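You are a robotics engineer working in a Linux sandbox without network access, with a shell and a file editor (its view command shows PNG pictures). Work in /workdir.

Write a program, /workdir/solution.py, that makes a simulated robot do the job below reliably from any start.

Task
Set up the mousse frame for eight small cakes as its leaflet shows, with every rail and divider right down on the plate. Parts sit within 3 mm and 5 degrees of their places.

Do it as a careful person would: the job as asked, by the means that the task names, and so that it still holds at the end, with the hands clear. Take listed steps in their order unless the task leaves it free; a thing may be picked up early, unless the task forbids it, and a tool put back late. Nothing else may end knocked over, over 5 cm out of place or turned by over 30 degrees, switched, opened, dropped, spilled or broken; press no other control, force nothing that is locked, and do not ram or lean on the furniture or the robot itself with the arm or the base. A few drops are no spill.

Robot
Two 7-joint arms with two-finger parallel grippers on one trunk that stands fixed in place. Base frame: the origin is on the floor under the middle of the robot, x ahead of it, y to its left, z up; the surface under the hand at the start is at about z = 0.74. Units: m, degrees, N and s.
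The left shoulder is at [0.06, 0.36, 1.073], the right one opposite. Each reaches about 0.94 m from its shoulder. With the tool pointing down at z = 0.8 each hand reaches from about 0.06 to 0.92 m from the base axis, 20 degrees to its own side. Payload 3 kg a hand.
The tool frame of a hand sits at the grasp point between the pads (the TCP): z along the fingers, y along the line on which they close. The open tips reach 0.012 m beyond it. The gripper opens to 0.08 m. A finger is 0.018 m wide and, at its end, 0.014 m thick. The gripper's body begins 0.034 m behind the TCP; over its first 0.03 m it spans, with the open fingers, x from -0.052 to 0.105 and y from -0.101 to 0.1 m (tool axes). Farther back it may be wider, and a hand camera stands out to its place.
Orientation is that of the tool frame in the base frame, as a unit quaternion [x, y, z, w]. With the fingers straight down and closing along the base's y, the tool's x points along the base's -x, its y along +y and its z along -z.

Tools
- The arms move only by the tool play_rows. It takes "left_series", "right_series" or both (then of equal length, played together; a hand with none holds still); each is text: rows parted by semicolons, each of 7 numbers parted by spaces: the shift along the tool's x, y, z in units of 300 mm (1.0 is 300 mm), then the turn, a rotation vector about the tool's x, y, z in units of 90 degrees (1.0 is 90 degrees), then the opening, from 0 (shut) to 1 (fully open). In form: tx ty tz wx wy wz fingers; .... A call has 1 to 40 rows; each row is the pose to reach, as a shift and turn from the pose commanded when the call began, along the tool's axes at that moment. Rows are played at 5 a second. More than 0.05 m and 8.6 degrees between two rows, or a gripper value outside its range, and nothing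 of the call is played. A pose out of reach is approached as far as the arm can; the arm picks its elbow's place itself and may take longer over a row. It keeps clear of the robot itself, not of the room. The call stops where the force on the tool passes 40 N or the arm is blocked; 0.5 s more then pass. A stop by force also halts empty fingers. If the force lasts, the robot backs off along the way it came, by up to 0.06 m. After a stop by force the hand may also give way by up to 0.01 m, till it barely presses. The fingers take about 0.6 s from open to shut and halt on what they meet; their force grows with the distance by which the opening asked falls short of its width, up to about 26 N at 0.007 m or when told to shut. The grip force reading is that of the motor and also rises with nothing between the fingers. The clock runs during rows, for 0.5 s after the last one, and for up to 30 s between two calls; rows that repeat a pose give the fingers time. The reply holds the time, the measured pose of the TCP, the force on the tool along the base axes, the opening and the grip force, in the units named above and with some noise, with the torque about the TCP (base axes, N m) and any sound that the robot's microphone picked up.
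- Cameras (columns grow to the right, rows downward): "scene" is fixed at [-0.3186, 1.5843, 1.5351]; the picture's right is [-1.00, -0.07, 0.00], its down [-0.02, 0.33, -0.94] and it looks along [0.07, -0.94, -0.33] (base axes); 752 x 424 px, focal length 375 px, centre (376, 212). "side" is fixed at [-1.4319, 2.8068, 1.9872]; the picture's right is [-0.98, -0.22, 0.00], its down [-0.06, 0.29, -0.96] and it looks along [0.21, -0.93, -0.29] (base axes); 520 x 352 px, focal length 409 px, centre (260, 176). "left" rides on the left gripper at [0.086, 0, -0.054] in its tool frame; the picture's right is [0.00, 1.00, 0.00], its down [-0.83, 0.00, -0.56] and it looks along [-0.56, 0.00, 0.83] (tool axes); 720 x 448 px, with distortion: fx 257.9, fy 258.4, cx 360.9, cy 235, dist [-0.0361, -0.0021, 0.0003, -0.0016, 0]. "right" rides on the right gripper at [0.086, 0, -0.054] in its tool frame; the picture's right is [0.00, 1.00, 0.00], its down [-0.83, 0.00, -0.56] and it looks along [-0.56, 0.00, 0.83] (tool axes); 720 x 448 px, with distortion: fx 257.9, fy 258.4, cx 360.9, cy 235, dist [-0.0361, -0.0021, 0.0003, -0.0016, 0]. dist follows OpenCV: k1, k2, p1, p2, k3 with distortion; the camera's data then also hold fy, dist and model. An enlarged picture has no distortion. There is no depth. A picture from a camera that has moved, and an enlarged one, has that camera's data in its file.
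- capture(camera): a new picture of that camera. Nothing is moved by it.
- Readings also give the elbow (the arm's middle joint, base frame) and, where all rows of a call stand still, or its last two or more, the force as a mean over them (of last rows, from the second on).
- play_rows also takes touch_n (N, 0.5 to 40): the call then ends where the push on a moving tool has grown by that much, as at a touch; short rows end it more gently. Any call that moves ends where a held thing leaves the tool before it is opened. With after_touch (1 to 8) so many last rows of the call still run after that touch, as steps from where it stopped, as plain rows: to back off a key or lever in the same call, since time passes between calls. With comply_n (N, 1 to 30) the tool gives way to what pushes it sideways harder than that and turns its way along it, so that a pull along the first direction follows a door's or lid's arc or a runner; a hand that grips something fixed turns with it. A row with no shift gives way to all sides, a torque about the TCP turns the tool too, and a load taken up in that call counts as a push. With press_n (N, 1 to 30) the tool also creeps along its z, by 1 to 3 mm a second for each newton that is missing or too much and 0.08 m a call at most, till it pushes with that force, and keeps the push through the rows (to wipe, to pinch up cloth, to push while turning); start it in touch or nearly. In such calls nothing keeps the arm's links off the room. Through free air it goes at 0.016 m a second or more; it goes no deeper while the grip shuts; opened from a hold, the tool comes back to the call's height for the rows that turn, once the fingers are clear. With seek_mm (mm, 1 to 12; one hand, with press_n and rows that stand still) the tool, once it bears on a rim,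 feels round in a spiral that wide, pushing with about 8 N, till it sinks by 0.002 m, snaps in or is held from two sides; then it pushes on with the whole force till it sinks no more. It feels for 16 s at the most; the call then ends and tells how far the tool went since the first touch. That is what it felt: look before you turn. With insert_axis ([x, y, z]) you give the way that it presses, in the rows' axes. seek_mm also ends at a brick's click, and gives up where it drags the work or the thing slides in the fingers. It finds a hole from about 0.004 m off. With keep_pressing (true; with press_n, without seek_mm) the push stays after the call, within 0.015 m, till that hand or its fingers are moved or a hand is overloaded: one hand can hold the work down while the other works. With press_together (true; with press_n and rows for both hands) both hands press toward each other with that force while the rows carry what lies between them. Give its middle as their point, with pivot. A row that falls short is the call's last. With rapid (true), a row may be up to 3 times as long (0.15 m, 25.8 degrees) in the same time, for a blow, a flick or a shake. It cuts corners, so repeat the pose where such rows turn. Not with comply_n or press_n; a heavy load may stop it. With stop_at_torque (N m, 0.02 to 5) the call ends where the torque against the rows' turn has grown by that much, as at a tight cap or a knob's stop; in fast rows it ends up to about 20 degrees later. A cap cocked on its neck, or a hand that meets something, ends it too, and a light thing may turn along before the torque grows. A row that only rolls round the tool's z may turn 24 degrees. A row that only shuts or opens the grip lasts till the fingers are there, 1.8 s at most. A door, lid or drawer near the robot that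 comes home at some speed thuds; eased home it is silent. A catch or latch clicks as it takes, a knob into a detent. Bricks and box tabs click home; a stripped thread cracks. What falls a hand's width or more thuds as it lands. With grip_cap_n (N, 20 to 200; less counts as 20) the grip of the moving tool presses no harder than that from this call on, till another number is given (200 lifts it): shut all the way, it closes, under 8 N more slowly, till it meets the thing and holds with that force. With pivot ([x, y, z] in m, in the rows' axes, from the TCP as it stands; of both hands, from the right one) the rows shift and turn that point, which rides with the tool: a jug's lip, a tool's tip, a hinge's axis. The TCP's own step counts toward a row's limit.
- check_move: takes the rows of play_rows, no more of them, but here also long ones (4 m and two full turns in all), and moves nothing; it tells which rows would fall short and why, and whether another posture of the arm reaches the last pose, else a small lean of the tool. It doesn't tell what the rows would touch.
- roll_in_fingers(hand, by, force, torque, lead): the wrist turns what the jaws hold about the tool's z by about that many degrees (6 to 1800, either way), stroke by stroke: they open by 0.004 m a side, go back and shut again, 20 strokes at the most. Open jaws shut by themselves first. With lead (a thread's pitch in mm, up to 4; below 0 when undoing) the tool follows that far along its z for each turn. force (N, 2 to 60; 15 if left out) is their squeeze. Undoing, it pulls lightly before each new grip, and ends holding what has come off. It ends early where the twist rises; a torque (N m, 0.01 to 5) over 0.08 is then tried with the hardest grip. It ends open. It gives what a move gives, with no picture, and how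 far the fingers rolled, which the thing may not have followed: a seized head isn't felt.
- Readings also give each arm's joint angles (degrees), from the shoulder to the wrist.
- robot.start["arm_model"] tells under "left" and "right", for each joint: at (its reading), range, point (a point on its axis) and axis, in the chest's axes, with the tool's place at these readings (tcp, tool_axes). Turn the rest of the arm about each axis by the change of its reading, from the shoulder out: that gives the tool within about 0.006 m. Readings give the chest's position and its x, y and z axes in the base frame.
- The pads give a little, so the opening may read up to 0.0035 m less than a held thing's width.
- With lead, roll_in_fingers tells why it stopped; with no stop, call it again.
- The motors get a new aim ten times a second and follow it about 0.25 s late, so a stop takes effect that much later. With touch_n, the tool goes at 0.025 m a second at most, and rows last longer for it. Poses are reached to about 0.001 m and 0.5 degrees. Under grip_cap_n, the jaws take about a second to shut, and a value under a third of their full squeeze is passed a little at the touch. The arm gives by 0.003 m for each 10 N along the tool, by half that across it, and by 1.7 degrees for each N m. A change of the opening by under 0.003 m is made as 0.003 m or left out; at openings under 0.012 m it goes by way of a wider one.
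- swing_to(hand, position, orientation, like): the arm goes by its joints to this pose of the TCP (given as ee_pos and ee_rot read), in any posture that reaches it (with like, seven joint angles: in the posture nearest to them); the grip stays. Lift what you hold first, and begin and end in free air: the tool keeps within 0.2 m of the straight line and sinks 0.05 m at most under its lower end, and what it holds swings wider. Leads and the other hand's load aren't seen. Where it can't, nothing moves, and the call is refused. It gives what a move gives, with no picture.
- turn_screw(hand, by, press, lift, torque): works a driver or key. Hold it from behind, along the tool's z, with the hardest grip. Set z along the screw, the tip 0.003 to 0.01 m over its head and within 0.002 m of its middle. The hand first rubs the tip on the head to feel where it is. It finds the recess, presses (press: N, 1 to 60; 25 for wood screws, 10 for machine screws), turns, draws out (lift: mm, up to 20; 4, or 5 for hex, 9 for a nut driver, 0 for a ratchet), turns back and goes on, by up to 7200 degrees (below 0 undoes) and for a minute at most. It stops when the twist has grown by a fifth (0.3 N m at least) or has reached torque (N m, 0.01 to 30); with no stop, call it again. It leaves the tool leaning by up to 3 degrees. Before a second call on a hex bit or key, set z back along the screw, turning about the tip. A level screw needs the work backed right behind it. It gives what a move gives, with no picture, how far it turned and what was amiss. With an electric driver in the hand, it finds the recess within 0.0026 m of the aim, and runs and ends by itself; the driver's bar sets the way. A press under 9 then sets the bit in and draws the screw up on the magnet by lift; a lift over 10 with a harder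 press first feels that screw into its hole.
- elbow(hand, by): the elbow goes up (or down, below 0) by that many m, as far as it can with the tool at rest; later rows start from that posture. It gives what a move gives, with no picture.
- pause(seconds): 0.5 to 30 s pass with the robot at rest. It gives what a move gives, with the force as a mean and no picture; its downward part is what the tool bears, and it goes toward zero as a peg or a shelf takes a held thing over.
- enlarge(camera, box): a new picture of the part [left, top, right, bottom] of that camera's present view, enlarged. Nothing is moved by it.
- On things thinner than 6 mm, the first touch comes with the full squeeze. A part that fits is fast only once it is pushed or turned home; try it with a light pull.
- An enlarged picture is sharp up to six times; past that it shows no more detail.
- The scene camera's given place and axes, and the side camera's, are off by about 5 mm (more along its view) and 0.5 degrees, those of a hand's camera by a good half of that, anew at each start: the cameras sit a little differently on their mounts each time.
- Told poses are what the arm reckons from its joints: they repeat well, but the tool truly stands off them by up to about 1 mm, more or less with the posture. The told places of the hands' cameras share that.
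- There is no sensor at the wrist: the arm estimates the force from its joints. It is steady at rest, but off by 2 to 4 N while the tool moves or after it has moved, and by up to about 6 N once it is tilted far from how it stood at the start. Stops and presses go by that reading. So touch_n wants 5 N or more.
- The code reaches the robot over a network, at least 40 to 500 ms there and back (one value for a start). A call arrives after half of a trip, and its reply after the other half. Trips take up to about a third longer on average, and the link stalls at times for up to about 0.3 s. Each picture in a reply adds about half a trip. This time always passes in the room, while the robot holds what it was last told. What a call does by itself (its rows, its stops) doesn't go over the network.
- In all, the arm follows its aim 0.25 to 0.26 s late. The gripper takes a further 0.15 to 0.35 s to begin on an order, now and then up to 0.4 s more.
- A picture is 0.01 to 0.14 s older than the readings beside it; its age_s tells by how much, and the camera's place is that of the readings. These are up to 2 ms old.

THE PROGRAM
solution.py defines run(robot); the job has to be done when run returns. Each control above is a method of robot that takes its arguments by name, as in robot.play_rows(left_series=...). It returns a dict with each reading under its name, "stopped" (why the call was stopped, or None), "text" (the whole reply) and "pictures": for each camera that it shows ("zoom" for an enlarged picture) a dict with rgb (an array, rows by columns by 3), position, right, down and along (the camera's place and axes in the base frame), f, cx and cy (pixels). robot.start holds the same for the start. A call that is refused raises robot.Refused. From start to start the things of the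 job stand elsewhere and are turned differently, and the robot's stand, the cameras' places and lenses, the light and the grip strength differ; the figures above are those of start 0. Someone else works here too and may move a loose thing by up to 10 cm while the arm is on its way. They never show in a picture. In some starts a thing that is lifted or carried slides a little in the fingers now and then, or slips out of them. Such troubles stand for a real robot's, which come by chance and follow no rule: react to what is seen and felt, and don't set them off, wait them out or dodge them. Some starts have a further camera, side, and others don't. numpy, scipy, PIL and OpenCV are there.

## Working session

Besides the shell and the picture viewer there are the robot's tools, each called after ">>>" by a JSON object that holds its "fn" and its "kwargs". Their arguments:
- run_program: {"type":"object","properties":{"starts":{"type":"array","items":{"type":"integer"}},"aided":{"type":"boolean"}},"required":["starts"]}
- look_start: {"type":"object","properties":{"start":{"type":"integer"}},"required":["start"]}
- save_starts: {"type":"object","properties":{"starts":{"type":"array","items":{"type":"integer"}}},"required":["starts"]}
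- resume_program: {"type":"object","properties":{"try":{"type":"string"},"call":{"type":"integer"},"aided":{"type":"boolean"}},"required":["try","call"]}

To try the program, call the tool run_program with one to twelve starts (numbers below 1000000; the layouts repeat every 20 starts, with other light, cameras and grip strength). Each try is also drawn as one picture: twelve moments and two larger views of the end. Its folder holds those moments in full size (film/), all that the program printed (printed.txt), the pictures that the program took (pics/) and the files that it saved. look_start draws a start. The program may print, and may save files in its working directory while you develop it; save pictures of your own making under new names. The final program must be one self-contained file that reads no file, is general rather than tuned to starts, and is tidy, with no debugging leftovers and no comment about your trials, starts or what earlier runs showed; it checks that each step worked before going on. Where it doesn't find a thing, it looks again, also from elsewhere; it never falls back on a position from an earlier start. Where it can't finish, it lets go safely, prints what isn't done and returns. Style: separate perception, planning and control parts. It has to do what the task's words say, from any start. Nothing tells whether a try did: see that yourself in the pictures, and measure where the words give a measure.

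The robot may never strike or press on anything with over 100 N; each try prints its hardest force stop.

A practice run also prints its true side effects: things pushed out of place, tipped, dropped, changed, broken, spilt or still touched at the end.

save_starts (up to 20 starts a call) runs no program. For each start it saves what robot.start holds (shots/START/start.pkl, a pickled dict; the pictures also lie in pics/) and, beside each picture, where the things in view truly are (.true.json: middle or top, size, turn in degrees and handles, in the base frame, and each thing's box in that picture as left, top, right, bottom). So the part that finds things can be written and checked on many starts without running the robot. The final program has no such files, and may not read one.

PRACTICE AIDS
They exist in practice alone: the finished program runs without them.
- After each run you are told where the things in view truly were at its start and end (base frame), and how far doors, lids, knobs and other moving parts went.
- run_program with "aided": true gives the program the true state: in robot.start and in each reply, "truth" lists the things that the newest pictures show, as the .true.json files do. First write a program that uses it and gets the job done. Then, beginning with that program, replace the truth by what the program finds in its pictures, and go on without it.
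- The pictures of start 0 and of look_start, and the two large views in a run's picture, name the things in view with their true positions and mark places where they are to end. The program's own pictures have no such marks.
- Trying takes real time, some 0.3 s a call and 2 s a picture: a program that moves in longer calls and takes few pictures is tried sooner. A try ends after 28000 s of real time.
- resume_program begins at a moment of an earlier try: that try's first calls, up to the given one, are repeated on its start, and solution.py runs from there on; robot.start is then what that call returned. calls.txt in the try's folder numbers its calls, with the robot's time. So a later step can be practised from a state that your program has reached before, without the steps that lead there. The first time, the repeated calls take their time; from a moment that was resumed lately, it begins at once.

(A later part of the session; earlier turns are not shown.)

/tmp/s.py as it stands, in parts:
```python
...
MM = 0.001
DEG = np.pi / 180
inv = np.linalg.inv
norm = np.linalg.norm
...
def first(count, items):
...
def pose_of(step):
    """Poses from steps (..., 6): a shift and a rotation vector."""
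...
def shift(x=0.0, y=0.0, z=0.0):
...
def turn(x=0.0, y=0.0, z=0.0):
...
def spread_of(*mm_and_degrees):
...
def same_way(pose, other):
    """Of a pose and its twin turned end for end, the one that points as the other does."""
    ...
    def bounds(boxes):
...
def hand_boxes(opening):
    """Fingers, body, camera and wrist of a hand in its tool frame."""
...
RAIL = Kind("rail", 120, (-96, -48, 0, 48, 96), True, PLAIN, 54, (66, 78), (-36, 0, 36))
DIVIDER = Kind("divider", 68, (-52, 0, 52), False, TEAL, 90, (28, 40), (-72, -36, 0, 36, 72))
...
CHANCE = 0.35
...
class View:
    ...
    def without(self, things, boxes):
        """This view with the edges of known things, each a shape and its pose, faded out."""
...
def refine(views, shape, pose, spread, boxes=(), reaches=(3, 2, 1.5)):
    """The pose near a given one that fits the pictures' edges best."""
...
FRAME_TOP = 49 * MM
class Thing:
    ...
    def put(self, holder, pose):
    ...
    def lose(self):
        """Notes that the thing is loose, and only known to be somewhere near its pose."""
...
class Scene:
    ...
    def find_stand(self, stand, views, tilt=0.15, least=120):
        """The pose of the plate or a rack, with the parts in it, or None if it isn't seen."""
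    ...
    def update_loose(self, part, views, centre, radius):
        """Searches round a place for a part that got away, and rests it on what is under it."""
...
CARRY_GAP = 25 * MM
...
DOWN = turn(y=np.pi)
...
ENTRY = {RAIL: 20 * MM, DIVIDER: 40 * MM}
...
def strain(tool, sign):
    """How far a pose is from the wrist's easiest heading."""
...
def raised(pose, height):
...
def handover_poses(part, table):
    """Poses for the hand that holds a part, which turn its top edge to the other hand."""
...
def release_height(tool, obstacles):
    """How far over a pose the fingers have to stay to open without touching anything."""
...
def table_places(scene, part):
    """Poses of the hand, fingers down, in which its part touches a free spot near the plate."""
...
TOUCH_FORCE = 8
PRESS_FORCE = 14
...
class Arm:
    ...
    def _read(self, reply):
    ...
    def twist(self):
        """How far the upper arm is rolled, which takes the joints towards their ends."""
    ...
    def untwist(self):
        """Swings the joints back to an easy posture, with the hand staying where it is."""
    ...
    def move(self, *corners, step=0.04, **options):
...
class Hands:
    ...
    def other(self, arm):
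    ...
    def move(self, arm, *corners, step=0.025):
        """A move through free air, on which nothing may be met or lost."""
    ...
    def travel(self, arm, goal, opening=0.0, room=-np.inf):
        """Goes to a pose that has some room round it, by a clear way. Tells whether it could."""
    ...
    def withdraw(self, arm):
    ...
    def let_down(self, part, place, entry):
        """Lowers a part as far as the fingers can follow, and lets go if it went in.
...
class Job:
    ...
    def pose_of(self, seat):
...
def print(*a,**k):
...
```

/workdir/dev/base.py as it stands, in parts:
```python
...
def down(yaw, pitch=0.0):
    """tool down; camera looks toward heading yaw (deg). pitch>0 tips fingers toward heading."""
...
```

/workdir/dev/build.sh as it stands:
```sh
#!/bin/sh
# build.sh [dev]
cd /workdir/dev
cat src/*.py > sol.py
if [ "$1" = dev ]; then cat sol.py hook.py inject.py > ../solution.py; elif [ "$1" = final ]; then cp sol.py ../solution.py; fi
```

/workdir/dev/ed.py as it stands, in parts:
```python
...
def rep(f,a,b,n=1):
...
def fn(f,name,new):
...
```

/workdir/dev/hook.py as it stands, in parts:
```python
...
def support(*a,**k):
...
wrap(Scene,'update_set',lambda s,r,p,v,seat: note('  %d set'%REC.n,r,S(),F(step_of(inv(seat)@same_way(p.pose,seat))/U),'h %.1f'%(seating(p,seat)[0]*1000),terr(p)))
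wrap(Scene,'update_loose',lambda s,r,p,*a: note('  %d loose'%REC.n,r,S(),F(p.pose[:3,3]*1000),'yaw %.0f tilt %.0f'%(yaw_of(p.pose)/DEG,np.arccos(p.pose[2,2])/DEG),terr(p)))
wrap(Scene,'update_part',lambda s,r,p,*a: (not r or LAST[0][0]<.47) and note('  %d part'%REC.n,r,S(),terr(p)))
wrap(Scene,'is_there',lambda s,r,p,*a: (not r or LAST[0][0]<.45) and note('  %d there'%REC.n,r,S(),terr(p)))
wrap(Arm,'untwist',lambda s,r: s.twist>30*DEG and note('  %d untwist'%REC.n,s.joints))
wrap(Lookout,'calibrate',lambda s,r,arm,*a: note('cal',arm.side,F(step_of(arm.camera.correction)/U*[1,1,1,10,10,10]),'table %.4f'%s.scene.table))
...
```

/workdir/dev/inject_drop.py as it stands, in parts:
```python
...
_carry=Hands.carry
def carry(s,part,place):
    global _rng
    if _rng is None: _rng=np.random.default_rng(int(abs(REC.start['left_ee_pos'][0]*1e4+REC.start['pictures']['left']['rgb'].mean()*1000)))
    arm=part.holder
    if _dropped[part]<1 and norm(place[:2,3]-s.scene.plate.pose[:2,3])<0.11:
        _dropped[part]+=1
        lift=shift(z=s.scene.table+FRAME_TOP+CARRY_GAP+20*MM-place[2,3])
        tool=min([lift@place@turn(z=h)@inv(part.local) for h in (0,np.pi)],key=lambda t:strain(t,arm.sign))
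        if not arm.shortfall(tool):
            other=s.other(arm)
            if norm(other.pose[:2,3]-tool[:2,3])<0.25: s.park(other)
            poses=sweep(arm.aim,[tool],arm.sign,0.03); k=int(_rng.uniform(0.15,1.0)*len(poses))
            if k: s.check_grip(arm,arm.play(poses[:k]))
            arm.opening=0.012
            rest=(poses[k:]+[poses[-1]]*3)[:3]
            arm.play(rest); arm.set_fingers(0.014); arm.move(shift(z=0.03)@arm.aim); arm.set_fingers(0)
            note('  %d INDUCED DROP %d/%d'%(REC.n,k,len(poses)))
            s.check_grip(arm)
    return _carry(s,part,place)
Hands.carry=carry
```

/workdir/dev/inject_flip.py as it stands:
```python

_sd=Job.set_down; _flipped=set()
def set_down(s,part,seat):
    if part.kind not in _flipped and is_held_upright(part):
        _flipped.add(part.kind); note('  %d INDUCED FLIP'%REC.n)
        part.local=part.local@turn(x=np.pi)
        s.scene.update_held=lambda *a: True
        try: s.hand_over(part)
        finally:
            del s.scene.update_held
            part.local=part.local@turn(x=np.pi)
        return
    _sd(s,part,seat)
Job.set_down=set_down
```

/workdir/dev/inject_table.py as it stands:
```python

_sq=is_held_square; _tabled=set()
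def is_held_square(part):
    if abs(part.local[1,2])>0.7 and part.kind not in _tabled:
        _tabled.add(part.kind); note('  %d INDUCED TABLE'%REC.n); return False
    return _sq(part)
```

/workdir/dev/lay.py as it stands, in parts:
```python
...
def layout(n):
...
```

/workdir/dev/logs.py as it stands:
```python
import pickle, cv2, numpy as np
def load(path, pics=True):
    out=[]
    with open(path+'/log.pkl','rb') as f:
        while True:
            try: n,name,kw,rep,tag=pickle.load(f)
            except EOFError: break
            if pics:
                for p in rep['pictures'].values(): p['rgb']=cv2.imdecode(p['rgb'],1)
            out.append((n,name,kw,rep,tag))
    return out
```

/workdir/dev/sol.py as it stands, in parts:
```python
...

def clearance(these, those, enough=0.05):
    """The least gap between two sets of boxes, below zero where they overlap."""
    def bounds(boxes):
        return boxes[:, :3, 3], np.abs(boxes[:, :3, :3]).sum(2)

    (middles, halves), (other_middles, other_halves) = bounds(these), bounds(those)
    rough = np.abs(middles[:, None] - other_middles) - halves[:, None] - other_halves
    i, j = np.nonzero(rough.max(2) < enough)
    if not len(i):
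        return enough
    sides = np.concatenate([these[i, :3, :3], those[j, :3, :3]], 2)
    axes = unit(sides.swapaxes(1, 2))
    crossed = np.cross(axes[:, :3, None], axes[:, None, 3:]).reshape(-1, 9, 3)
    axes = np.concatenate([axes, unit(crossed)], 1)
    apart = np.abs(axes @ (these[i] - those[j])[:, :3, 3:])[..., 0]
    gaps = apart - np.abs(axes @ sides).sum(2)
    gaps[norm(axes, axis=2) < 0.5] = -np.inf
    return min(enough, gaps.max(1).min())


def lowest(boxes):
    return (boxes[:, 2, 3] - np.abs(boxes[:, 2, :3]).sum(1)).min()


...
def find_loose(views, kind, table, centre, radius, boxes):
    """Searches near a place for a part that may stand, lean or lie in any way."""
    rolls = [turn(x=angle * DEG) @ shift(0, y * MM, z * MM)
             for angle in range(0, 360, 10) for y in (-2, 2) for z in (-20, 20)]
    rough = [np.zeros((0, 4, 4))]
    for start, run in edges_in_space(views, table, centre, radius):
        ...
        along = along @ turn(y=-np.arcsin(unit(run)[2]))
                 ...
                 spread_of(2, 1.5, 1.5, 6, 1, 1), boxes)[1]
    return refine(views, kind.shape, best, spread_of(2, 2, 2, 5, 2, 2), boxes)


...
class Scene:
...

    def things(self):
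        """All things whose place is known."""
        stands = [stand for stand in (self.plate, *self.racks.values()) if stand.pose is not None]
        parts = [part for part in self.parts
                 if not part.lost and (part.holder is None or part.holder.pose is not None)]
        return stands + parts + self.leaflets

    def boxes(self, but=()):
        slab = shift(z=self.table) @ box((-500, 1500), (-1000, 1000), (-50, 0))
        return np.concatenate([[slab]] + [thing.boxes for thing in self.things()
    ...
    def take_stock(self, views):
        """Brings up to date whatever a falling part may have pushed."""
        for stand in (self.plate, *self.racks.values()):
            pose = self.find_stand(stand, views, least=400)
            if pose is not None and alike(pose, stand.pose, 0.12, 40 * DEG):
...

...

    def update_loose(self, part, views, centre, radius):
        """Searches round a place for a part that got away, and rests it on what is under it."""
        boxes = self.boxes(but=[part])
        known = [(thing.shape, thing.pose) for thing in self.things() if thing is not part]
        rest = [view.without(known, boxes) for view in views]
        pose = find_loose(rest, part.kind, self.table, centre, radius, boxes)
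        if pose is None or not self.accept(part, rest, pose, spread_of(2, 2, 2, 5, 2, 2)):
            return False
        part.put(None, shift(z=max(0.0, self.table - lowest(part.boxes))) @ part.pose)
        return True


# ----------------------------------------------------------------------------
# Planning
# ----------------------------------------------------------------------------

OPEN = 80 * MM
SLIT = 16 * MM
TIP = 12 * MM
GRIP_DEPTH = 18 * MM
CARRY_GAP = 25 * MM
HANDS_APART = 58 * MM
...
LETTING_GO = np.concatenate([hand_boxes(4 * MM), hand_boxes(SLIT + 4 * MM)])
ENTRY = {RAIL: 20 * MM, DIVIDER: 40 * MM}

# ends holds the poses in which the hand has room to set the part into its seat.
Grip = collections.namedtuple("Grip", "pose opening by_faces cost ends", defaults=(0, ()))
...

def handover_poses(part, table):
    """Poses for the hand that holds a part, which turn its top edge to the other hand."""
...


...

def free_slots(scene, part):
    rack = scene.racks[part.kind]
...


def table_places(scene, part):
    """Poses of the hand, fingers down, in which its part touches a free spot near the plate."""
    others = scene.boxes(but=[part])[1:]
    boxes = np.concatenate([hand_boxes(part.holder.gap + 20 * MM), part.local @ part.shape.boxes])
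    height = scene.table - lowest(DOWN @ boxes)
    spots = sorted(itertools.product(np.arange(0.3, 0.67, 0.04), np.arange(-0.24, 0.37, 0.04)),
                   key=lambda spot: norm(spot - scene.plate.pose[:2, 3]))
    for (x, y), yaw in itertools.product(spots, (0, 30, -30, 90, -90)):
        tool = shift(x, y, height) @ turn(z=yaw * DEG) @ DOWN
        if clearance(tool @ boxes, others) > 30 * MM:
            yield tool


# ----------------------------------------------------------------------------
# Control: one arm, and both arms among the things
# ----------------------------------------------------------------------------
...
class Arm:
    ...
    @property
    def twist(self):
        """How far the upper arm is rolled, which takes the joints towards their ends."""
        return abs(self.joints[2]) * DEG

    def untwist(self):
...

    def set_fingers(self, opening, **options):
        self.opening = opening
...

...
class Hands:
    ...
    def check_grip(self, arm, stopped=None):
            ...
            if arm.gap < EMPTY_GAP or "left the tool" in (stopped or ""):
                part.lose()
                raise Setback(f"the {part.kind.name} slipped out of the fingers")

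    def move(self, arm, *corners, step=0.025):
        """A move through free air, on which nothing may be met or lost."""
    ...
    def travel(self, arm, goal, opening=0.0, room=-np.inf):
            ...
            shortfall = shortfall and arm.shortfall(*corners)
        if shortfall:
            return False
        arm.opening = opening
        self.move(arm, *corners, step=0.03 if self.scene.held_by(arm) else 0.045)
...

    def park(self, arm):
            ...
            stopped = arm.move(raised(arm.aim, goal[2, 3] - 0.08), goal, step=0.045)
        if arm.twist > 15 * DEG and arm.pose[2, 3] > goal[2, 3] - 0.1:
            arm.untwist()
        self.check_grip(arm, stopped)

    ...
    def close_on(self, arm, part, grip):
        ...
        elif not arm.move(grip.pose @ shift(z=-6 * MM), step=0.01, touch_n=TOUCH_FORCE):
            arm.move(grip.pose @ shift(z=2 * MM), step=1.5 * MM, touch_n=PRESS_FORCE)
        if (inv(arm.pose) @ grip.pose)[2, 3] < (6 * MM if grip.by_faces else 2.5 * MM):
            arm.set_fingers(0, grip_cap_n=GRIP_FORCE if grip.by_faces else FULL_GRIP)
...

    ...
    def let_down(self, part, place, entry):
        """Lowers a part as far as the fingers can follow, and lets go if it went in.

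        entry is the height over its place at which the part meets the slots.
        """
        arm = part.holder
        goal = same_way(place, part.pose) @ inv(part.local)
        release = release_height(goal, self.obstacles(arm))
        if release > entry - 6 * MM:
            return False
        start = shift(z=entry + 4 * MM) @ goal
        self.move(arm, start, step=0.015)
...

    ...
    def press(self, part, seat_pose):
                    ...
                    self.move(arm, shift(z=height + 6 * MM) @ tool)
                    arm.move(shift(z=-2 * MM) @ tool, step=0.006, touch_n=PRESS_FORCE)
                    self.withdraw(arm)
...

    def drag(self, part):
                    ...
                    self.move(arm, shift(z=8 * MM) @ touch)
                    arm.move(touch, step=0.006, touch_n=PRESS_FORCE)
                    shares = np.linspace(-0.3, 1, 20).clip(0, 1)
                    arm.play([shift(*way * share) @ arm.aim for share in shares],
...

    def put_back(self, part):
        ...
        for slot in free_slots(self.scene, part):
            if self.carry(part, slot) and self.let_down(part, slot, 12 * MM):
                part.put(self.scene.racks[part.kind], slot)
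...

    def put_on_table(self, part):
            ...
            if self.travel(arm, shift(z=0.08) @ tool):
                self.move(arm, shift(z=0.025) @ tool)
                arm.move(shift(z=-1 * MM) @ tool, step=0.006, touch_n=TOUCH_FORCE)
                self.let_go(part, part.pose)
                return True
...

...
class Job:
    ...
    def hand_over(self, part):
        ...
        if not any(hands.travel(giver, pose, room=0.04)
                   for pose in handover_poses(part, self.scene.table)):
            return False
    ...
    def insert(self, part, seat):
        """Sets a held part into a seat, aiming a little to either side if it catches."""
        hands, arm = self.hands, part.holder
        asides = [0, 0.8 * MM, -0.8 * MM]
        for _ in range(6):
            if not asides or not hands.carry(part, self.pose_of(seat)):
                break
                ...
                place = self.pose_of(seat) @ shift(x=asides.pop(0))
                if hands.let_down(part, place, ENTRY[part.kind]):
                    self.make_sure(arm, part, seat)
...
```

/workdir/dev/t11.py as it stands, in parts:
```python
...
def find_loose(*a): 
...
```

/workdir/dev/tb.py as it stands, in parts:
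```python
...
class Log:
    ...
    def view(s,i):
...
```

```bash
cd /workdir/dev; grep -n -E "^ *(1[5-9][0-9]) " ../runs/014_start25/notes.txt | cut -c1-130; python3 t9.py 014_start31 107 115; python3 t9.py 014_start31 154 160;  python3 t9.py 014_start31 221 272; grep -E "^ *(2[2-9][0-9]|3[0-9][0-9]|40[0-9]) " ../runs/014_start31/notes.txt | cut -c1-130 | grep -v "part False"; python3 - <<'E'
from logs import load
L=load('/workdir/runs/014_start31',False)
for n in (112,113): print(L[n][3]['text'][:700],'\n')
E
```

```text
25:  154 held True 0.61/313 [-56.5 0.3 10.4 -90.5 0.2 0.1] T[-0.4 1.2 0.1] tilt 45
26:  162 take_over 
27:  165 left hand would fall short: row 4, 5 (row 4: joint 2, 4 at its end (1 is at the shoulder); short by 0.03 m and
28:  169 held True 0.64/233 [1.8 0.2 0.7 0.5 -0.1 0.0] T[-0.8 -1.1 1.7] tilt 0
29:  169 let_down False
30:  174 held True 0.66/238 [1.6 0.3 0.6 0.0 -0.5 0.1] T[-0.3 0.2 1.5] tilt 1
31:  174 let_down False
32:  175 right hand would fall short: row 9, 10 (row 9: joint 7 at its end (1 is at the shoulder); short by 0.0 m and 1
33:  179 held True 0.65/238 [1.5 0.4 0.7 -0.4 -0.5 0.2] T[0.1 -0.3 1.0] tilt 0
34:  179 let_down False
35:  184 right hand would fall short: row 9, 10, 11, 12, 13, 14 (row 9: joint 7 at its end (1 is at the shoulder); shor
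36:  187 right hand would fall short: row 9, 10, 11, 12, 13, 14 (row 9: joint 7 at its end (1 is at the shoulder); shor
37:  187 put_back False
38:  192 stop 5 (right hand): the force on the tool changed by as much as 
39:  195 put_on_table True
109 play left 16 {} [0.484 0.03  0.835] [ 47  21  -9 130   7  29 108] [ 2. -1. -2.] 0.0  
110 play left 2 {} [0.483 0.03  0.793] [ 46  27  -7 129   9  25 106] [ 2. -0. -1.] 0.0  
111 play left 2 {'touch_n': 14} [0.484 0.03  0.786] [ 46  28  -7 129   9  23 106] [ 3.  1. -1.] 0.0  
112 play left 20 {'press_n': 8} [0.476 0.    0.785] [ 49  30  -7 126   8  24 110] [1. 1. 7.] 0.0  
113 play left 4 {} [0.475 0.002 0.875] [ 54  18 -13 128   7  35 111] [ 3.  1. -3.] 0.0  
155 play right 1 {} [ 0.38  -0.082  0.787] [ 43  17  -1 150   2  13  69] [ 0. -0.  2.] 0.0499  
156 play right 3 {'touch_n': 8} [ 0.38  -0.082  0.758] [ 42  23  -1 149   2   9  68] [0. 0. 3.] 0.0499  
157 play right 6 {'touch_n': 14} [ 0.38  -0.081  0.752] [ 42  24  -1 148   2   8  68] [-0.  1.  6.] 0.0499  
158 play right 1 {'grip_cap_n': 200} [ 0.38  -0.082  0.753] [ 42  24  -1 149   2   8  69] [ 0. -2. -0.] 0.0423  row 1 (right hand): the force on the tool passed its limit at 40 N (the reading 
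159 play right 1 {} [ 0.38  -0.081  0.753] [ 42  24  -1 148   2   8  69] [ 1.  0. -1.] 0.0502  
223 play left 6 {} [0.449 0.4   1.059] [ 31 -33 -34 147 -20  62  11] [ 3. -1. -3.] 0.0795  
224 swin left 1  [0.45  0.4   1.059] [ -5 -27  -1 148   0  59  -6] [ 2.  0. -0.] 0.0795  
227 play left 14 {} [0.519 0.378 0.82 ] [  2  15  -3 145   3  21 -93] [ 1.  0. -3.] 0.0  
228 play left 2 {} [0.52  0.377 0.778] [  1  22  -2 143   4  15 -94] [ 3.  2. -2.] 0.0  
229 play left 2 {'touch_n': 14} [0.52  0.378 0.771] [  0  23  -2 143   4  14 -94] [1. 1. 0.] 0.0  
230 play left 20 {'press_n': 8} [0.52  0.407 0.756] [ -4  26  -1 142   4  12 -98] [ 0. -3.  8.] 0.0  
231 play left 5 {} [0.519 0.408 0.875] [ -3   6  -2 145   1  29 -96] [ 3.  1. -3.] 0.0  
233 play left 19 {} [0.5   0.363 0.902] [  2  -2  -2 152  -8  26  43] [ 1.  1. -3.] 0.08  
236 play left 15 {} [0.508 0.4   0.901] [  2   0  -8 148  11  30 -75] [ 2.  0. -3.] 0.08  
239 play left 12 {} [0.553 0.371 0.899] [  7  14  -7 125  -2  58 -11] [ 1.  1. -2.] 0.08  
242 play left 6 {} [0.45 0.4  1.06] [  5 -27 -11 148  -6  59  -1] [ 4. -1. -3.] 0.08  
263 play left 8 {} [0.462 0.4   0.804] [  6  12 -10 154   8  14 -11] [ 3.  1. -0.] 0.0449  
266 play left 1 {} [0.462 0.399 0.787] [  4  16  -7 154  11  11 -14] [ 2.  1. -2.] 0.0449  
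267 play left 3 {'touch_n': 8} [0.462 0.399 0.759] [  1  21  -4 152  13   7 -16] [ 2.  1. -2.] 0.0449  
268 play left 6 {'touch_n': 14} [0.462 0.399 0.752] [  1  23  -3 152  14   6 -16] [1. 0. 2.] 0.0449  
269 play left 1 {'grip_cap_n': 200} [0.462 0.399 0.752] [  1  23  -4 152  13   6 -16] [ 1.  1. -2.] 0.049  row 1 (left hand): the force on the tool passed its limit at 40 N (the readings 
270 play left 1 {} [0.462 0.399 0.752] [  1  23  -4 152  13   6 -16] [ 1.  0. -2.] 0.0452  
271 play left 2 {} [0.462 0.399 0.813] [  7  10 -11 155   7  15 -11] [ 1. -0. -0.] 0.0452  
  221 loose True 0.62/783 [519.6 377.9 751.1] yaw 1 tilt 119 T[-0.4 -0.1 0.1] tilt 118
  221 pick_up False
231 >> outer rail: the left arm was stopped on its way
  240 loose True 0.70/837 [520.3 399.7 741.6] yaw 0 tilt 90 T[-0.7 -0.3 -0.4] tilt 90
  244 right hand would fall short: row 6, 7 (row 6: the arm is stretched; short by 0.112 m and 14.0 degrees; no clea
  247 right hand would fall short: row 6, 7 (row 6: the arm is stretched; short by 0.117 m and 15.0 degrees; no clea
  250 right hand would fall short: row 6, 7 (row 6: the arm is stretched; short by 0.101 m and 13.0 degrees; no clea
  257 right hand would fall short: row 6, 7 (row 6: the arm is stretched; short by 0.123 m and 16.0 degrees; no clea
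  265 grip left pinch [-58.0 -11.5 0.0 90.0 -0.0 -0.0] open 45 head 0
  269 stop 1 (left hand): the force on the tool passed its limit at 40 
271 >> outer rail: the fingers missed the rail
  280 loose True 0.72/827 [520.3 399.0 741.6] yaw -180 tilt 90 T[-0.7 -0.0 -0.4] tilt 90
  284 right hand would fall short: row 6, 7 (row 6: the arm is stretched; short by 0.11 m and 14.0 degrees; no clear
  287 right hand would fall short: row 6, 7 (row 6: the arm is stretched; short by 0.116 m and 15.0 degrees; no clea
  290 right hand would fall short: row 6, 7 (row 6: the arm is stretched; short by 0.099 m and 13.0 degrees; no clea
  297 right hand would fall short: row 6, 7 (row 6: the arm is stretched; short by 0.122 m and 16.0 degrees; no clea
  303 grip left pinch [-58.0 10.0 0.0 0.0 127.3 127.3] open 45 head 0
  308 stop 4 (left hand): the held thing left the tool; the commanded p
308 >> outer rail: the rail slipped out of the fingers
  317 loose True 0.71/839 [519.7 398.2 741.4] yaw -180 tilt 90 T[-0.3 -0.8 -0.6] tilt 90
  318 right hand would fall short: row 6, 7 (row 6: the arm is stretched; short by 0.053 m and 6.0 degrees; no clear
  319 right hand would fall short: row 6, 7 (row 6: the arm is stretched; short by 0.049 m and 6.0 degrees; no clear
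  322 right hand would fall short: row 6, 7 (row 6: the arm is stretched; short by 0.099 m and 13.0 degrees; no clea
  338 grip left pinch [58.0 11.5 0.0 0.0 127.3 127.3] open 45 head 0
  343 stop 4 (left hand): the held thing left the tool; the commanded p
343 >> outer rail: the rail slipped out of the fingers
  352 loose True 0.70/845 [514.1 394.7 741.6] yaw -179 tilt 90 T[0.1 -0.3 -0.4] tilt 90
  352 pick_up False
358 >> outer rail: the left arm was stopped on its way
  367 loose True 0.69/837 [514.4 422.6 741.5] yaw 1 tilt 90 T[-0.6 -0.4 -0.5] tilt 90
  368 right hand would fall short: row 6, 7 (row 6: the arm is stretched; short by 0.071 m and 9.0 degrees; no clear
  371 right hand would fall short: row 6, 7 (row 6: the arm is stretched; short by 0.127 m and 16.0 degrees; no clea
  374 right hand would fall short: row 6, 7 (row 6: the arm is stretched; short by 0.132 m and 16.0 degrees; no clea
  385 right hand would fall short: row 5, 6, 7 (row 5: the arm is stretched; short by 0.006 m and 1.0 degrees; no cl
  393 grip left pinch [-58.0 -11.5 -0.0 90.0 -0.0 -0.0] open 50 head 1
  400 left hand would fall short: row 11 (row 11: joint 6, 7 at its end (1 is at the shoulder); short by 0.034 m and
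  401 left hand would fall short: row 11, 12 (row 11: joint 6, 7 at its end (1 is at the shoulder); short by 0.027 m
  402 left hand would fall short: row 11 (row 11: joint 6, 7 at its end (1 is at the shoulder); short by 0.04 m and 
  403 left hand would fall short: row 11, 12 (row 11: joint 7 at its end (1 is at the shoulder); short by 0.004 m an
  404 left hand would fall short: row 11, 12 (row 11: joint 7 at its end (1 is at the shoulder); short by 0.004 m an
  405 left hand would fall short: row 11, 12 (row 11: joint 7 at its end (1 is at the shoulder); short by 0.006 m an
  406 left hand would fall short: row 11, 12 (row 11: joint 7 at its end (1 is at the shoulder); short by 0.005 m an
  407 left hand would fall short: row 11, 12 (row 11: joint 7 at its end (1 is at the shoulder); short by 0.005 m an
  408 left hand would fall short: row 11, 12 (row 11: joint 7 at its end (1 is at the shoulder); short by 0.007 m an
  408 hand_over False
time_s: 182.3
left_ee_pos: [0.4758, 0.0005, 0.7854]
left_ee_rot: [-0.606, 0.795, -0.001, 0.001]
left_wrist_force: [1.3, 1.4, 7.2]
left_ft_torque: [0.14, 0.38, 0.02]
left_finger_gap: 0.0
left_finger_force: 21.7
left_joint angles: [49.0, 29.8, -7.3, 126.0, 8.4, 24.5, 109.5]
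left_elbow: [0.2171, 0.195, 1.307]
right_ee_pos: [0.449, -0.4006, 1.0592]
right_ee_rot: [-0.001, 1.0, 0.0, -0.002]
right_wrist_force: [1.2, -0.4, -1.0]
right_ft_torque: [-0.1, -0.13, 0.04]
right_finger_gap: 0.08
right_finger_force: 0.2
right_joint angles: [-1.0, -26.7, -4.7, 147.5, -2.5, 59.4, -4.0]
right_elbow: [-0.0092, -0.366, 1.3921]
left joints allow a turn about the tool's z of: [360.0, -40.0]
chest position: [0.0001, 

time_s: 183.8
left_ee_pos: [0.4746, 0.0019, 0.8746]
left_ee_rot: [-0.606, 0.795, -0.001, 0.001]
left_wrist_force: [2.9, 1.2, -3.3]
left_ft_torque: [-0.02, 0.39, -0.07]
left_finger_gap: 0.0
left_finger_force: 21.3
left_joint angles: [54.3, 17.8, -13.2, 128.0, 6.8, 34.7, 110.7]
left_elbow: [0.1759, 0.2311, 1.3492]
right_ee_pos: [0.4494, -0.4006, 1.0593]
right_ee_rot: [-0.001, 1.0, 0.0, -0.002]
right_wrist_force: [0.9, -1.6, -1.4]
right_ft_torque: [0.1, 0.02, -0.01]
right_finger_gap: 0.08
right_finger_force: 0.1
right_joint angles: [-1.0, -26.7, -4.7, 147.4, -2.5, 59.4, -4.0]
right_elbow: [-0.0092, -0.366, 1.3921]
left joints allow a turn about the tool's z of: [360.0, -10.0]
chest position: [0 
```

```bash
cd /workdir/dev; cat > e1.py <<'E'
from ed import *
# geometry: bounds
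rep('1_geometry','''def lowest(boxes):
    return (boxes[:, 2, 3] - np.abs(boxes[:, 2, :3]).sum(1)).min()
''','''def extent(boxes):
    """The least and the greatest x, y and z that some boxes reach."""
    middles, halves = bounds(boxes)
    return (middles - halves).min(0), (middles + halves).max(0)


def lowest(boxes):
    return extent(boxes)[0][2]
''')
rep('1_geometry','''    def bounds(boxes):
        return boxes[:, :3, 3], np.abs(boxes[:, :3, :3]).sum(2)

''','')
rep('1_geometry','''def clearance(these''','''def bounds(boxes):
    return boxes[:, :3, 3], np.abs(boxes[:, :3, :3]).sum(2)


def clearance(these''')
# scene
rep('4_scene','''    def things(self):
        """All things whose place is known."""
        stands = [stand for stand in (self.plate, *self.racks.values()) if stand.pose is not None]
        parts = [part for part in self.parts
                 if not part.lost and (part.holder is None or part.holder.pose is not None)]
        return stands + parts + self.leaflets

    def boxes(self, but=()):
''','''    def stands(self):
        return [stand for stand in (self.plate, *self.racks.values()) if stand.pose is not None]

    def things(self):
        """All things whose place is known."""
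        parts = [part for part in self.parts
                 if not part.lost and (part.holder is None or part.holder.pose is not None)]
        return self.stands() + parts + self.leaflets

    def work_area(self):
        """The corners of the area that is surely table, since the plate and racks span it."""
        low, high = extent(np.concatenate([stand.boxes for stand in self.stands()]))
        return low[:2], high[:2]

    def boxes(self, but=()):
        """The boxes of all things; the first one is the table."""
''')
rep('4_scene','for stand in (self.plate, *self.racks.values()):\n            pose = self.find_stand(stand, views, least=400)','for stand in self.stands():\n            pose = self.find_stand(stand, views, least=400)')
fn('4_scene','update_loose','''    def update_loose(self, part, views, centre, radius):
        """Searches round a place for a part that got away, and rests it on what is under it."""
        boxes = self.boxes(but=[part, *self.leaflets])
        known = [(thing.shape, thing.pose) for thing in self.things() if thing is not part]
        rest = [view.without(known, boxes) for view in views]
        pose = find_loose(rest, part.kind, self.table, centre, radius, boxes)
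        if pose is None:
            return False
        mean, count = support(rest, part.shape, pose, boxes)
        if (mean - CHANCE) * count < (60 if self.can_rest(part, pose) else 120):
            return False
        part.put(None, shift(z=max(0.0, self.table - lowest(pose @ part.shape.boxes))) @ pose)
        return True

    def can_rest(self, part, pose):
        """Whether a part would stay in a pose: squarely on the table, or against something."""
        boxes = pose @ part.shape.boxes
        square = np.abs(pose[2, 1:3]).max() > np.cos(6 * DEG)
        return (square and lowest(boxes) < self.table + 4 * MM
                or clearance(boxes, self.boxes(but=[part])[1:]) < 6 * MM)
''')
rep('3_perception','''    return refine(views, kind.shape, best, spread_of(2, 2, 2, 5, 2, 2), boxes)
''','''    for _ in range(2):
        best = refine(views, kind.shape, best, spread_of(2, 2, 2, 5, 2, 2), boxes)
    return best
''')
# planning
fn('5_planning','handover_poses','''def handover_poses(part, scene):
    """Poses for the hand that holds a part, which turn its top edge to the other hand."""
    sign, near_edge = part.holder.sign, scene.work_area()[0][0]
    lean = np.pi / 2 if part.local[2, 2] > 0.5 else np.pi / 4
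    places = [shift(x, y, scene.table + 0.2) @ turn(x=lean * sign)
              for x in (0.45, 0.52, 0.38, 0.58) if x > near_edge + 0.04 for y in (0, 0.08, -0.08)]
    tools = [place @ turn(z=half_turn) @ inv(part.local)
             for place in places for half_turn in (0, np.pi)]
    return sorted((tool for tool in tools if tool[1, 2] * sign < 0),
                  key=lambda tool: round(strain(tool, sign)))
''')
rep('8_job','handover_poses(part, self.scene.table)','handover_poses(part, self.scene)')
fn('5_planning','table_places','''def table_places(scene, part):
    """Poses of the hand, fingers down, in which its part touches a free spot of the table."""
    others, (low, high) = scene.boxes(but=[part])[1:], scene.work_area()
    held = part.local @ part.shape.boxes
    boxes = np.concatenate([hand_boxes(part.holder.gap + 20 * MM), held])
    height = scene.table - lowest(DOWN @ boxes)
    spots = sorted(itertools.product(*map(np.arange, low, high, (0.02, 0.02))),
                   key=lambda spot: norm(spot - (low + high) / 2))
    for room, spot, yaw in itertools.product((30 * MM, 10 * MM), spots, (0, 30, -30, 90, -90)):
        tool = shift(*spot, height) @ turn(z=yaw * DEG) @ DOWN
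        near, far = extent(tool @ held)
        inside = (near[:2] > low).all() and far[1] < high[1] and far[0] < high[0] + 0.06
        if inside and clearance(tool @ boxes, others) > room:
            yield tool
''')
rep('5_planning','''def free_slots(''','''def has_room(tool, obstacles, entry):
    """Whether a hand can let go of a part after it has gone some way into its slots."""
    return release_height(tool, obstacles) <= entry - 6 * MM


def free_slots(''')
# control
fn('6_control','twist','''    def twist(self):
        """How far the upper arm or the forearm is rolled towards the ends of the joints."""
        return max(abs(self.joints[2]), abs(self.joints[4]) - 60) * DEG
''')
fn('6_control','untwist','''    def swing(self, goal):
        """Goes to a pose by the joints, ending in an easy posture, if there is a way."""
        with contextlib.suppress(self.robot.Refused):
            self._read(self.robot.swing_to(
                hand=self.side, position=goal[:3, 3].tolist(), like=self.easy_joints,
                orientation=Rotation.from_matrix(goal[:3, :3]).as_quat().tolist()))
            self.aim = self.pose
''')
rep('6_control','''        if arm.twist > 15 * DEG and arm.pose[2, 3] > goal[2, 3] - 0.1:
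            arm.untwist()
''','''        if (stopped or arm.twist > 15 * DEG) and arm.pose[2, 3] > goal[2, 3] - 0.16:
            arm.swing(goal)
''')
rep('6_control','''        if shortfall:
            return False
        arm.opening = opening''','''        if shortfall or clearance(path, other.boxes) < 0.01:
            return False
        arm.opening = opening''')
rep('6_control','''    def set_fingers(self''','''    def feel(self, goal, force=TOUCH_FORCE):
        """Creeps towards a pose until it touches something."""
        self.move(goal, step=1.5 * MM, touch_n=force)

    def set_fingers(self''')
rep('6_control','''            arm.move(grip.pose @ shift(z=2 * MM), step=1.5 * MM, touch_n=PRESS_FORCE)
''','''            arm.feel(grip.pose @ shift(z=6 * MM))
''')
rep('6_control','''arm.move(shift(z=-2 * MM) @ tool, step=0.006, touch_n=PRESS_FORCE)''','''arm.feel(shift(z=-4 * MM) @ tool, PRESS_FORCE)''')
rep('6_control','''                    arm.move(touch, step=0.006, touch_n=PRESS_FORCE)
''','''                    arm.feel(touch)
''')
rep('6_control','''                    part.lose()
                    self.withdraw(arm)
''','''                    part.lose()
                    arm.move(raised(arm.aim, self.scene.table + 0.14))
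                    arm.aim = arm.pose
''')
rep('6_control','''                self.move(arm, shift(z=0.025) @ tool)
                arm.move(shift(z=-1 * MM) @ tool, step=0.006, touch_n=TOUCH_FORCE)
''','''                self.move(arm, shift(z=0.015) @ tool)
                arm.feel(shift(z=-6 * MM) @ tool)
''')
fn('6_control','carry','''    def carry(self, part, place, entry):
        """Brings a held part over a place, turned so that the hand has room to set it down.

        entry is the height over its place at which the part meets the slots.
        """
        arm, obstacles = part.holder, self.obstacles(part.holder)
        lift = shift(z=self.scene.table + FRAME_TOP + CARRY_GAP + 20 * MM - place[2, 3])
        tools = [place @ turn(z=half_turn) @ inv(part.local) for half_turn in (0, np.pi)]
        tools.sort(key=lambda tool: strain(tool, arm.sign) + 300 * release_height(tool, obstacles))
        return any(has_room(tool, obstacles, entry) and self.travel(arm, lift @ tool, room=2 * MM)
                   for tool in tools)
''')
rep('6_control','''        """Lowers a part as far as the fingers can follow, and lets go if it went in.

        entry is the height over its place at which the part meets the slots.
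        """
        arm = part.holder
        goal = same_way(place, part.pose) @ inv(part.local)
        release = release_height(goal, self.obstacles(arm))
        if release > entry - 6 * MM:
            return False
''','''        """Lowers a part as far as the fingers can follow, and lets go if it went in."""
        arm = part.holder
        goal = same_way(place, part.pose) @ inv(part.local)
        if not has_room(goal, self.obstacles(arm), entry):
            return False
        release = release_height(goal, self.obstacles(arm))
''')
rep('6_control','self.carry(part, slot) and self.let_down(part, slot, 12 * MM)','self.carry(part, slot, RACK_ENTRY) and self.let_down(part, slot, RACK_ENTRY)')
rep('5_planning','''ENTRY = {RAIL: 20 * MM, DIVIDER: 40 * MM}
''','''ENTRY = {RAIL: 20 * MM, DIVIDER: 40 * MM}
RACK_ENTRY = 12 * MM
''')
rep('8_job','hands.carry(part, self.pose_of(seat))','hands.carry(part, self.pose_of(seat), entry)')
rep('8_job','ENTRY[part.kind])','entry)')
rep('8_job','''        hands, arm = self.hands, part.holder
        asides''','''        hands, arm, entry = self.hands, part.holder, ENTRY[part.kind]
        asides''')
E
python3 e1.py; sed -i "s/wrap(Arm,'untwist',lambda s,r:/wrap(Arm,'swing',lambda s,r,g:/" hook.py; sed -i 's/def carry(s,part,place):/def carry(s,part,place,entry):/; s/return _carry(s,part,place)/return _carry(s,part,place,entry)/' inject_drop.py; ./build.sh; grep -E -A1 "^ *3[67][0-9] " ../runs/014_start28/notes.txt | cut -c1-130; grep -E "^ *(4[5-9][0-9]|50[0-9]) " ../runs/014_start29/notes.txt | cut -c1-130
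cat > t6.py <<'E'
from lay import *
import time,types
for n in range(20):
    try: sc,T=layout(n)
    except IndexError: continue
    rails=[p for p in sc.parts if p.kind is RAIL]
    arm=types.SimpleNamespace(pose=shift(.5,0,1)@DOWN,gap=0.039)
    part=rails[0]; part.holder=arm; part.local=shift(58*MM,0,10*MM)@turn(x=np.pi/2)
    t=time.time(); P=first(12,table_places(sc,part))
    print(n,np.round(sc.work_area(),2).ravel(),len(P),[(np.round((p@part.local)[:2,3],2),round(clearance(p@part.local@part.shape.boxes,sc.boxes(but=[part])[1:])*1000)) for p in P[:1]],'%.1f'%(time.time()-t))
E
python3 t6.py
```

```text
  363 take_over 
  367 left hand would fall short: row 3, 4, 5 (row 3: joint 2, 4 at its end (1 is at the shoulder); short by 0.012 m
  371 held True 0.70/186 [-0.1 -0.2 -0.5 -0.2 0.4 -0.2] T[-0.5 -0.3 1.7] tilt 0
  371 let_down False
  375 held True 0.70/189 [0.0 -0.2 -0.3 -0.2 0.0 -0.2] T[-0.6 0.2 1.5] tilt 0
  375 let_down False
  379 held True 0.70/186 [-0.2 -0.2 -0.5 -0.2 0.4 -0.2] T[-0.6 -0.4 2.0] tilt 1
  379 let_down False
  386 put_back True
  454 take_over 
  460 held True 0.76/183 [0.0 0.6 1.6 -0.0 -0.0 -0.1] T[-0.7 0.5 0.5] tilt 0
  467 set True 0.73/181 [0.0 -0.5 -0.3 -0.0 0.2 -0.2] h -0.1 T[-0.5 0.5 -0.9] tilt 0
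467 outer divider
470 >> outer divider: the rack was not where it had been
  486 INDUCED DROP 4/10
486 >> outer divider: the divider slipped out of the fingers
  495 loose True 0.66/531 [476.8 -93.5 750.6] yaw -6 tilt 117 T[-0.2 0.5 -0.4] tilt 117
  499 grip right pinch [58.0 -2.1 -1.1 117.4 -0.0 -0.0] open 44 head -6
505 >> outer divider: the fingers missed the divider
0 [ 0.42 -0.32  0.73  0.38] 1 [(array([ 0.65, -0.07]), 11)] 0.8
1 [ 0.29 -0.23  0.64  0.37] 12 [(array([0.53, 0.21]), 11)] 0.8
2 [ 0.31 -0.26  0.62  0.42] 6 [(array([0.46, 0.23]), 32)] 0.7
3 [ 0.35 -0.28  0.64  0.3 ] 0 [] 0.6
4 [ 0.4  -0.3   0.71  0.4 ] 12 [(array([0.64, 0.06]), 32)] 0.5
5 [ 0.29 -0.29  0.62  0.39] 12 [(array([0.37, 0.09]), 32)] 0.4
6 [ 0.28 -0.22  0.59  0.49] 12 [(array([0.56, 0.34]), 23)] 0.8
7 [ 0.35 -0.32  0.69  0.34] 5 [(array([ 0.39, -0.12]), 12)] 0.8
8 [ 0.31 -0.23  0.64  0.47] 4 [(array([ 0.43, -0.09]), 14)] 0.9
9 [ 0.36 -0.3   0.57  0.46] 0 [] 0.4
10 [ 0.37 -0.26  0.65  0.44] 12 [(array([0.43, 0.07]), 11)] 0.4
11 [ 0.35 -0.27  0.64  0.36] 2 [(array([ 0.39, -0.13]), 17)] 0.7
13 [ 0.31 -0.4   0.62  0.32] 8 [(array([0.5 , 0.09]), 14)] 0.9
14 [ 0.35 -0.37  0.64  0.3 ] 6 [(array([ 0.43, -0.19]), 15)] 0.7
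15 [ 0.31 -0.34  0.61  0.41] 8 [(array([0.48, 0.21]), 24)] 0.8
16 [ 0.28 -0.37  0.58  0.35] 12 [(array([ 0.54, -0.19]), 44)] 0.5
17 [ 0.38 -0.34  0.69  0.3 ] 12 [(array([ 0.68, -0.22]), 42)] 0.6
18 [ 0.41 -0.36  0.71  0.37] 11 [(array([0.58, 0.19]), 15)] 0.8
```

```bash
cd /workdir/dev; python3 t9.py 014_start29 497 506;  grep -E "^ *(5[0-9][0-9]) " ../runs/014_start29/notes.txt | cut -c1-130; grep -h -A4 -E "pinch .*(1[01][0-9]\.|[67][0-9]\.[0-9] -?0.0 -?0.0|-?1[0-9][0-9]\.[0-9] -?1[^2][0-9]\.|-?1[^2][0-9]\.[0-9] -?1[0-9][0-9]\.)" ../runs/014*/notes.txt | cut -c1-130 | head -30
```

```text
497 play right 7 {} [ 0.534 -0.1    0.803] [  9  28  18 128 -17  27  47] [0. 3. 1.] 0.0447  
500 play right 1 {} [ 0.534 -0.1    0.786] [ 10  30  16 127 -19  25  48] [ 0.  0. -1.] 0.0447  
501 play right 3 {'touch_n': 8} [ 0.534 -0.1    0.758] [ 12  34  14 126 -21  22  50] [1. 1. 0.] 0.0447  
502 play right 6 {'touch_n': 14} [ 0.534 -0.1    0.752] [ 13  35  14 126 -21  22  50] [-2.  0.  4.] 0.0447  
503 play right 1 {'grip_cap_n': 200} [ 0.535 -0.1    0.752] [ 13  35  13 126 -21  22  50] [ 0. -1.  6.] 0.0036  
504 play right 1 {} [ 0.535 -0.1    0.752] [ 13  35  13 126 -21  22  50] [ 0. -0.  0.] 0.0441  
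505 play right 2 {} [ 0.534 -0.1    0.81 ] [ 10  26  18 128 -17  28  47] [ 2. -0. -0.] 0.0441  
505 >> outer divider: the fingers missed the divider
  516 loose True 0.64/463 [478.0 -92.8 759.5] yaw -7 tilt 180 T[0.0 0.2 -0.5] tilt 180
  520 grip right faces [-0.0 -0.0 -16.0 179.5 0.0 -0.0] open 16 head -7
  530 held True 0.59/192 [-1.9 0.3 15.1 -177.8 -0.1 -3.9] T[2.2 0.8 -0.3] tilt 90
  538 take_over 
  544 held True 0.82/178 [59.2 0.6 2.3 -0.3 -2.2 -0.0] T[-0.2 0.4 -0.6] tilt 2
  551 set True 0.87/163 [0.1 -1.0 0.2 -1.0 -0.0 -0.2] h 0.2 T[0.1 0.6 -0.2] tilt 0
  562 set True 0.63/635 [0.5 -0.0 0.4 -0.4 0.0 0.0] h 0.4 T[-0.6 1.0 -0.0] tilt 0
  562 set True 0.61/670 [0.4 0.2 0.6 -0.8 -0.0 0.0] h 0.6 T[-0.5 0.6 -0.1] tilt 0
  562 set True 0.66/459 [0.7 0.4 0.1 -0.0 -0.0 -0.0] h 0.1 T[-0.4 0.4 -0.1] tilt 0
  562 set True 0.80/333 [0.1 -0.1 0.4 0.4 -0.1 -0.1] h 0.5 T[-0.8 0.6 -0.1] tilt 0
  562 set True 0.82/360 [0.1 -0.9 0.3 -0.1 -0.1 -0.0] h 0.4 T[-0.0 0.8 -0.1] tilt 0
  562 set True 0.79/362 [0.2 -0.1 0.4 0.3 -0.0 -0.2] h 0.4 T[-0.5 0.2 -0.1] tilt 0
  562 set True 0.80/340 [-0.1 -0.6 0.1 -0.5 0.0 -0.1] h 0.1 T[-0.3 0.8 -0.2] tilt 0
  562 set True 0.78/340 [-0.0 -0.6 0.3 0.2 0.0 -0.3] h 0.3 T[0.1 0.2 -0.2] tilt 0
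  562 inspect []
562 >> The frame is set up.
  499 grip right pinch [58.0 -2.1 -1.1 117.4 -0.0 -0.0] open 44 head -6
505 >> outer divider: the fingers missed the divider
  516 loose True 0.64/463 [478.0 -92.8 759.5] yaw -7 tilt 180 T[0.0 0.2 -0.5] tilt 180
  520 grip right faces [-0.0 -0.0 -16.0 179.5 0.0 -0.0] open 16 head -7
  530 held True 0.59/192 [-1.9 0.3 15.1 -177.8 -0.1 -3.9] T[2.2 0.8 -0.3] tilt 90
--
  129 grip right pinch [-58.0 3.6 0.2 0.0 122.9 131.5] open 50 head 0
  134 INDUCED TABLE
  138 stop 5 (right hand): the force on the tool passed its limit at 40
  141 put_on_table True
  150 part True 0.46/333 T[1.2 -1.6 2.3] tilt 0
```

```bash
cd /workdir/dev; cat > e1.py <<'E'
from ed import *
rep('4_scene','''        """The corners of the area that is surely table, since the plate and racks span it."""
        low, high = extent(np.concatenate([stand.boxes for stand in self.stands()]))
        return low[:2], high[:2]
''','''        """The corners of the area that is surely table, since known things stand round it."""
        low, high = extent(np.concatenate([stand.boxes for stand in self.stands()]))
        far = max([high[0], *(leaflet.pose[0, 3] for leaflet in self.leaflets)])
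        return low[:2], np.array([far, high[1]])
''')
rep('5_planning','''    held = part.local @ part.shape.boxes
    boxes = np.concatenate([hand_boxes(part.holder.gap + 20 * MM), held])
''','''    boxes = np.concatenate([hand_boxes(part.holder.gap + 20 * MM), part.local @ part.shape.boxes])
''')
rep('5_planning','''    spots = sorted(itertools.product(*map(np.arange, low, high, (0.02, 0.02))),
                   key=lambda spot: norm(spot - (low + high) / 2))
''','''    spots = sorted(itertools.product(*map(np.arange, low + [0.04, 0], high, (0.02, 0.02))),
                   key=lambda spot: norm(spot - scene.plate.pose[:2, 3]))
''')
rep('5_planning','''        tool = shift(*spot, height) @ turn(z=yaw * DEG) @ DOWN
        near, far = extent(tool @ held)
        inside = (near[:2] > low).all() and far[1] < high[1] and far[0] < high[0] + 0.06
        if inside and clearance(tool @ boxes, others) > room:
''','''        tool = shift(*spot, height) @ turn(z=yaw * DEG) @ DOWN @ shift(x=-part.local[0, 3])
        if clearance(tool @ boxes, others) > room:
''')
rep('5_planning','(30 * MM, 10 * MM), spots','(25 * MM, 10 * MM), spots')
E
python3 e1.py; ./build.sh; python3 t6.py
```

```text
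0 [ 0.42 -0.32  0.76  0.38] 12 [(array([ 0.46, -0.22]), 29)] 0.9
1 [ 0.29 -0.23  0.7   0.37] 12 [(array([ 0.33, -0.11]), 30)] 0.7
2 [ 0.31 -0.26  0.68  0.42] 12 [(array([ 0.53, -0.24]), 31)] 0.9
3 [ 0.35 -0.28  0.69  0.3 ] 12 [(array([ 0.39, -0.28]), 38)] 1.5
4 [ 0.4  -0.3   0.71  0.4 ] 12 [(array([0.44, 0.34]), 35)] 0.7
5 [ 0.29 -0.29  0.66  0.39] 12 [(array([0.37, 0.07]), 43)] 0.6
6 [ 0.28 -0.22  0.67  0.49] 12 [(array([0.58, 0.4 ]), 46)] 0.8
7 [ 0.35 -0.32  0.71  0.34] 12 [(array([0.43, 0.34]), 34)] 1.2
8 [ 0.31 -0.23  0.64  0.47] 12 [(array([ 0.37, -0.13]), 40)] 0.8
9 [ 0.36 -0.3   0.69  0.46] 12 [(array([0.62, 0.22]), 30)] 0.4
10 [ 0.37 -0.26  0.72  0.44] 12 [(array([ 0.67, -0.18]), 35)] 0.8
11 [ 0.35 -0.27  0.72  0.36] 12 [(array([ 0.39, -0.23]), 26)] 1.6
13 [ 0.31 -0.4   0.68  0.32] 12 [(array([ 0.35, -0.22]), 27)] 0.9
14 [ 0.35 -0.37  0.74  0.3 ] 12 [(array([ 0.41, -0.21]), 34)] 0.9
15 [ 0.31 -0.34  0.66  0.41] 12 [(array([ 0.63, -0.28]), 34)] 0.9
16 [ 0.28 -0.37  0.67  0.35] 12 [(array([ 0.52, -0.19]), 29)] 0.5
17 [ 0.38 -0.34  0.78  0.3 ] 12 [(array([ 0.6 , -0.16]), 27)] 0.6
18 [ 0.41 -0.36  0.77  0.37] 12 [(array([ 0.71, -0.2 ]), 35)] 0.8
```

```bash
cd /workdir/dev; cat inject_drop.py inject_table.py inject_flip.py > inject.py; ./build.sh dev
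```

```text
(no output)
```

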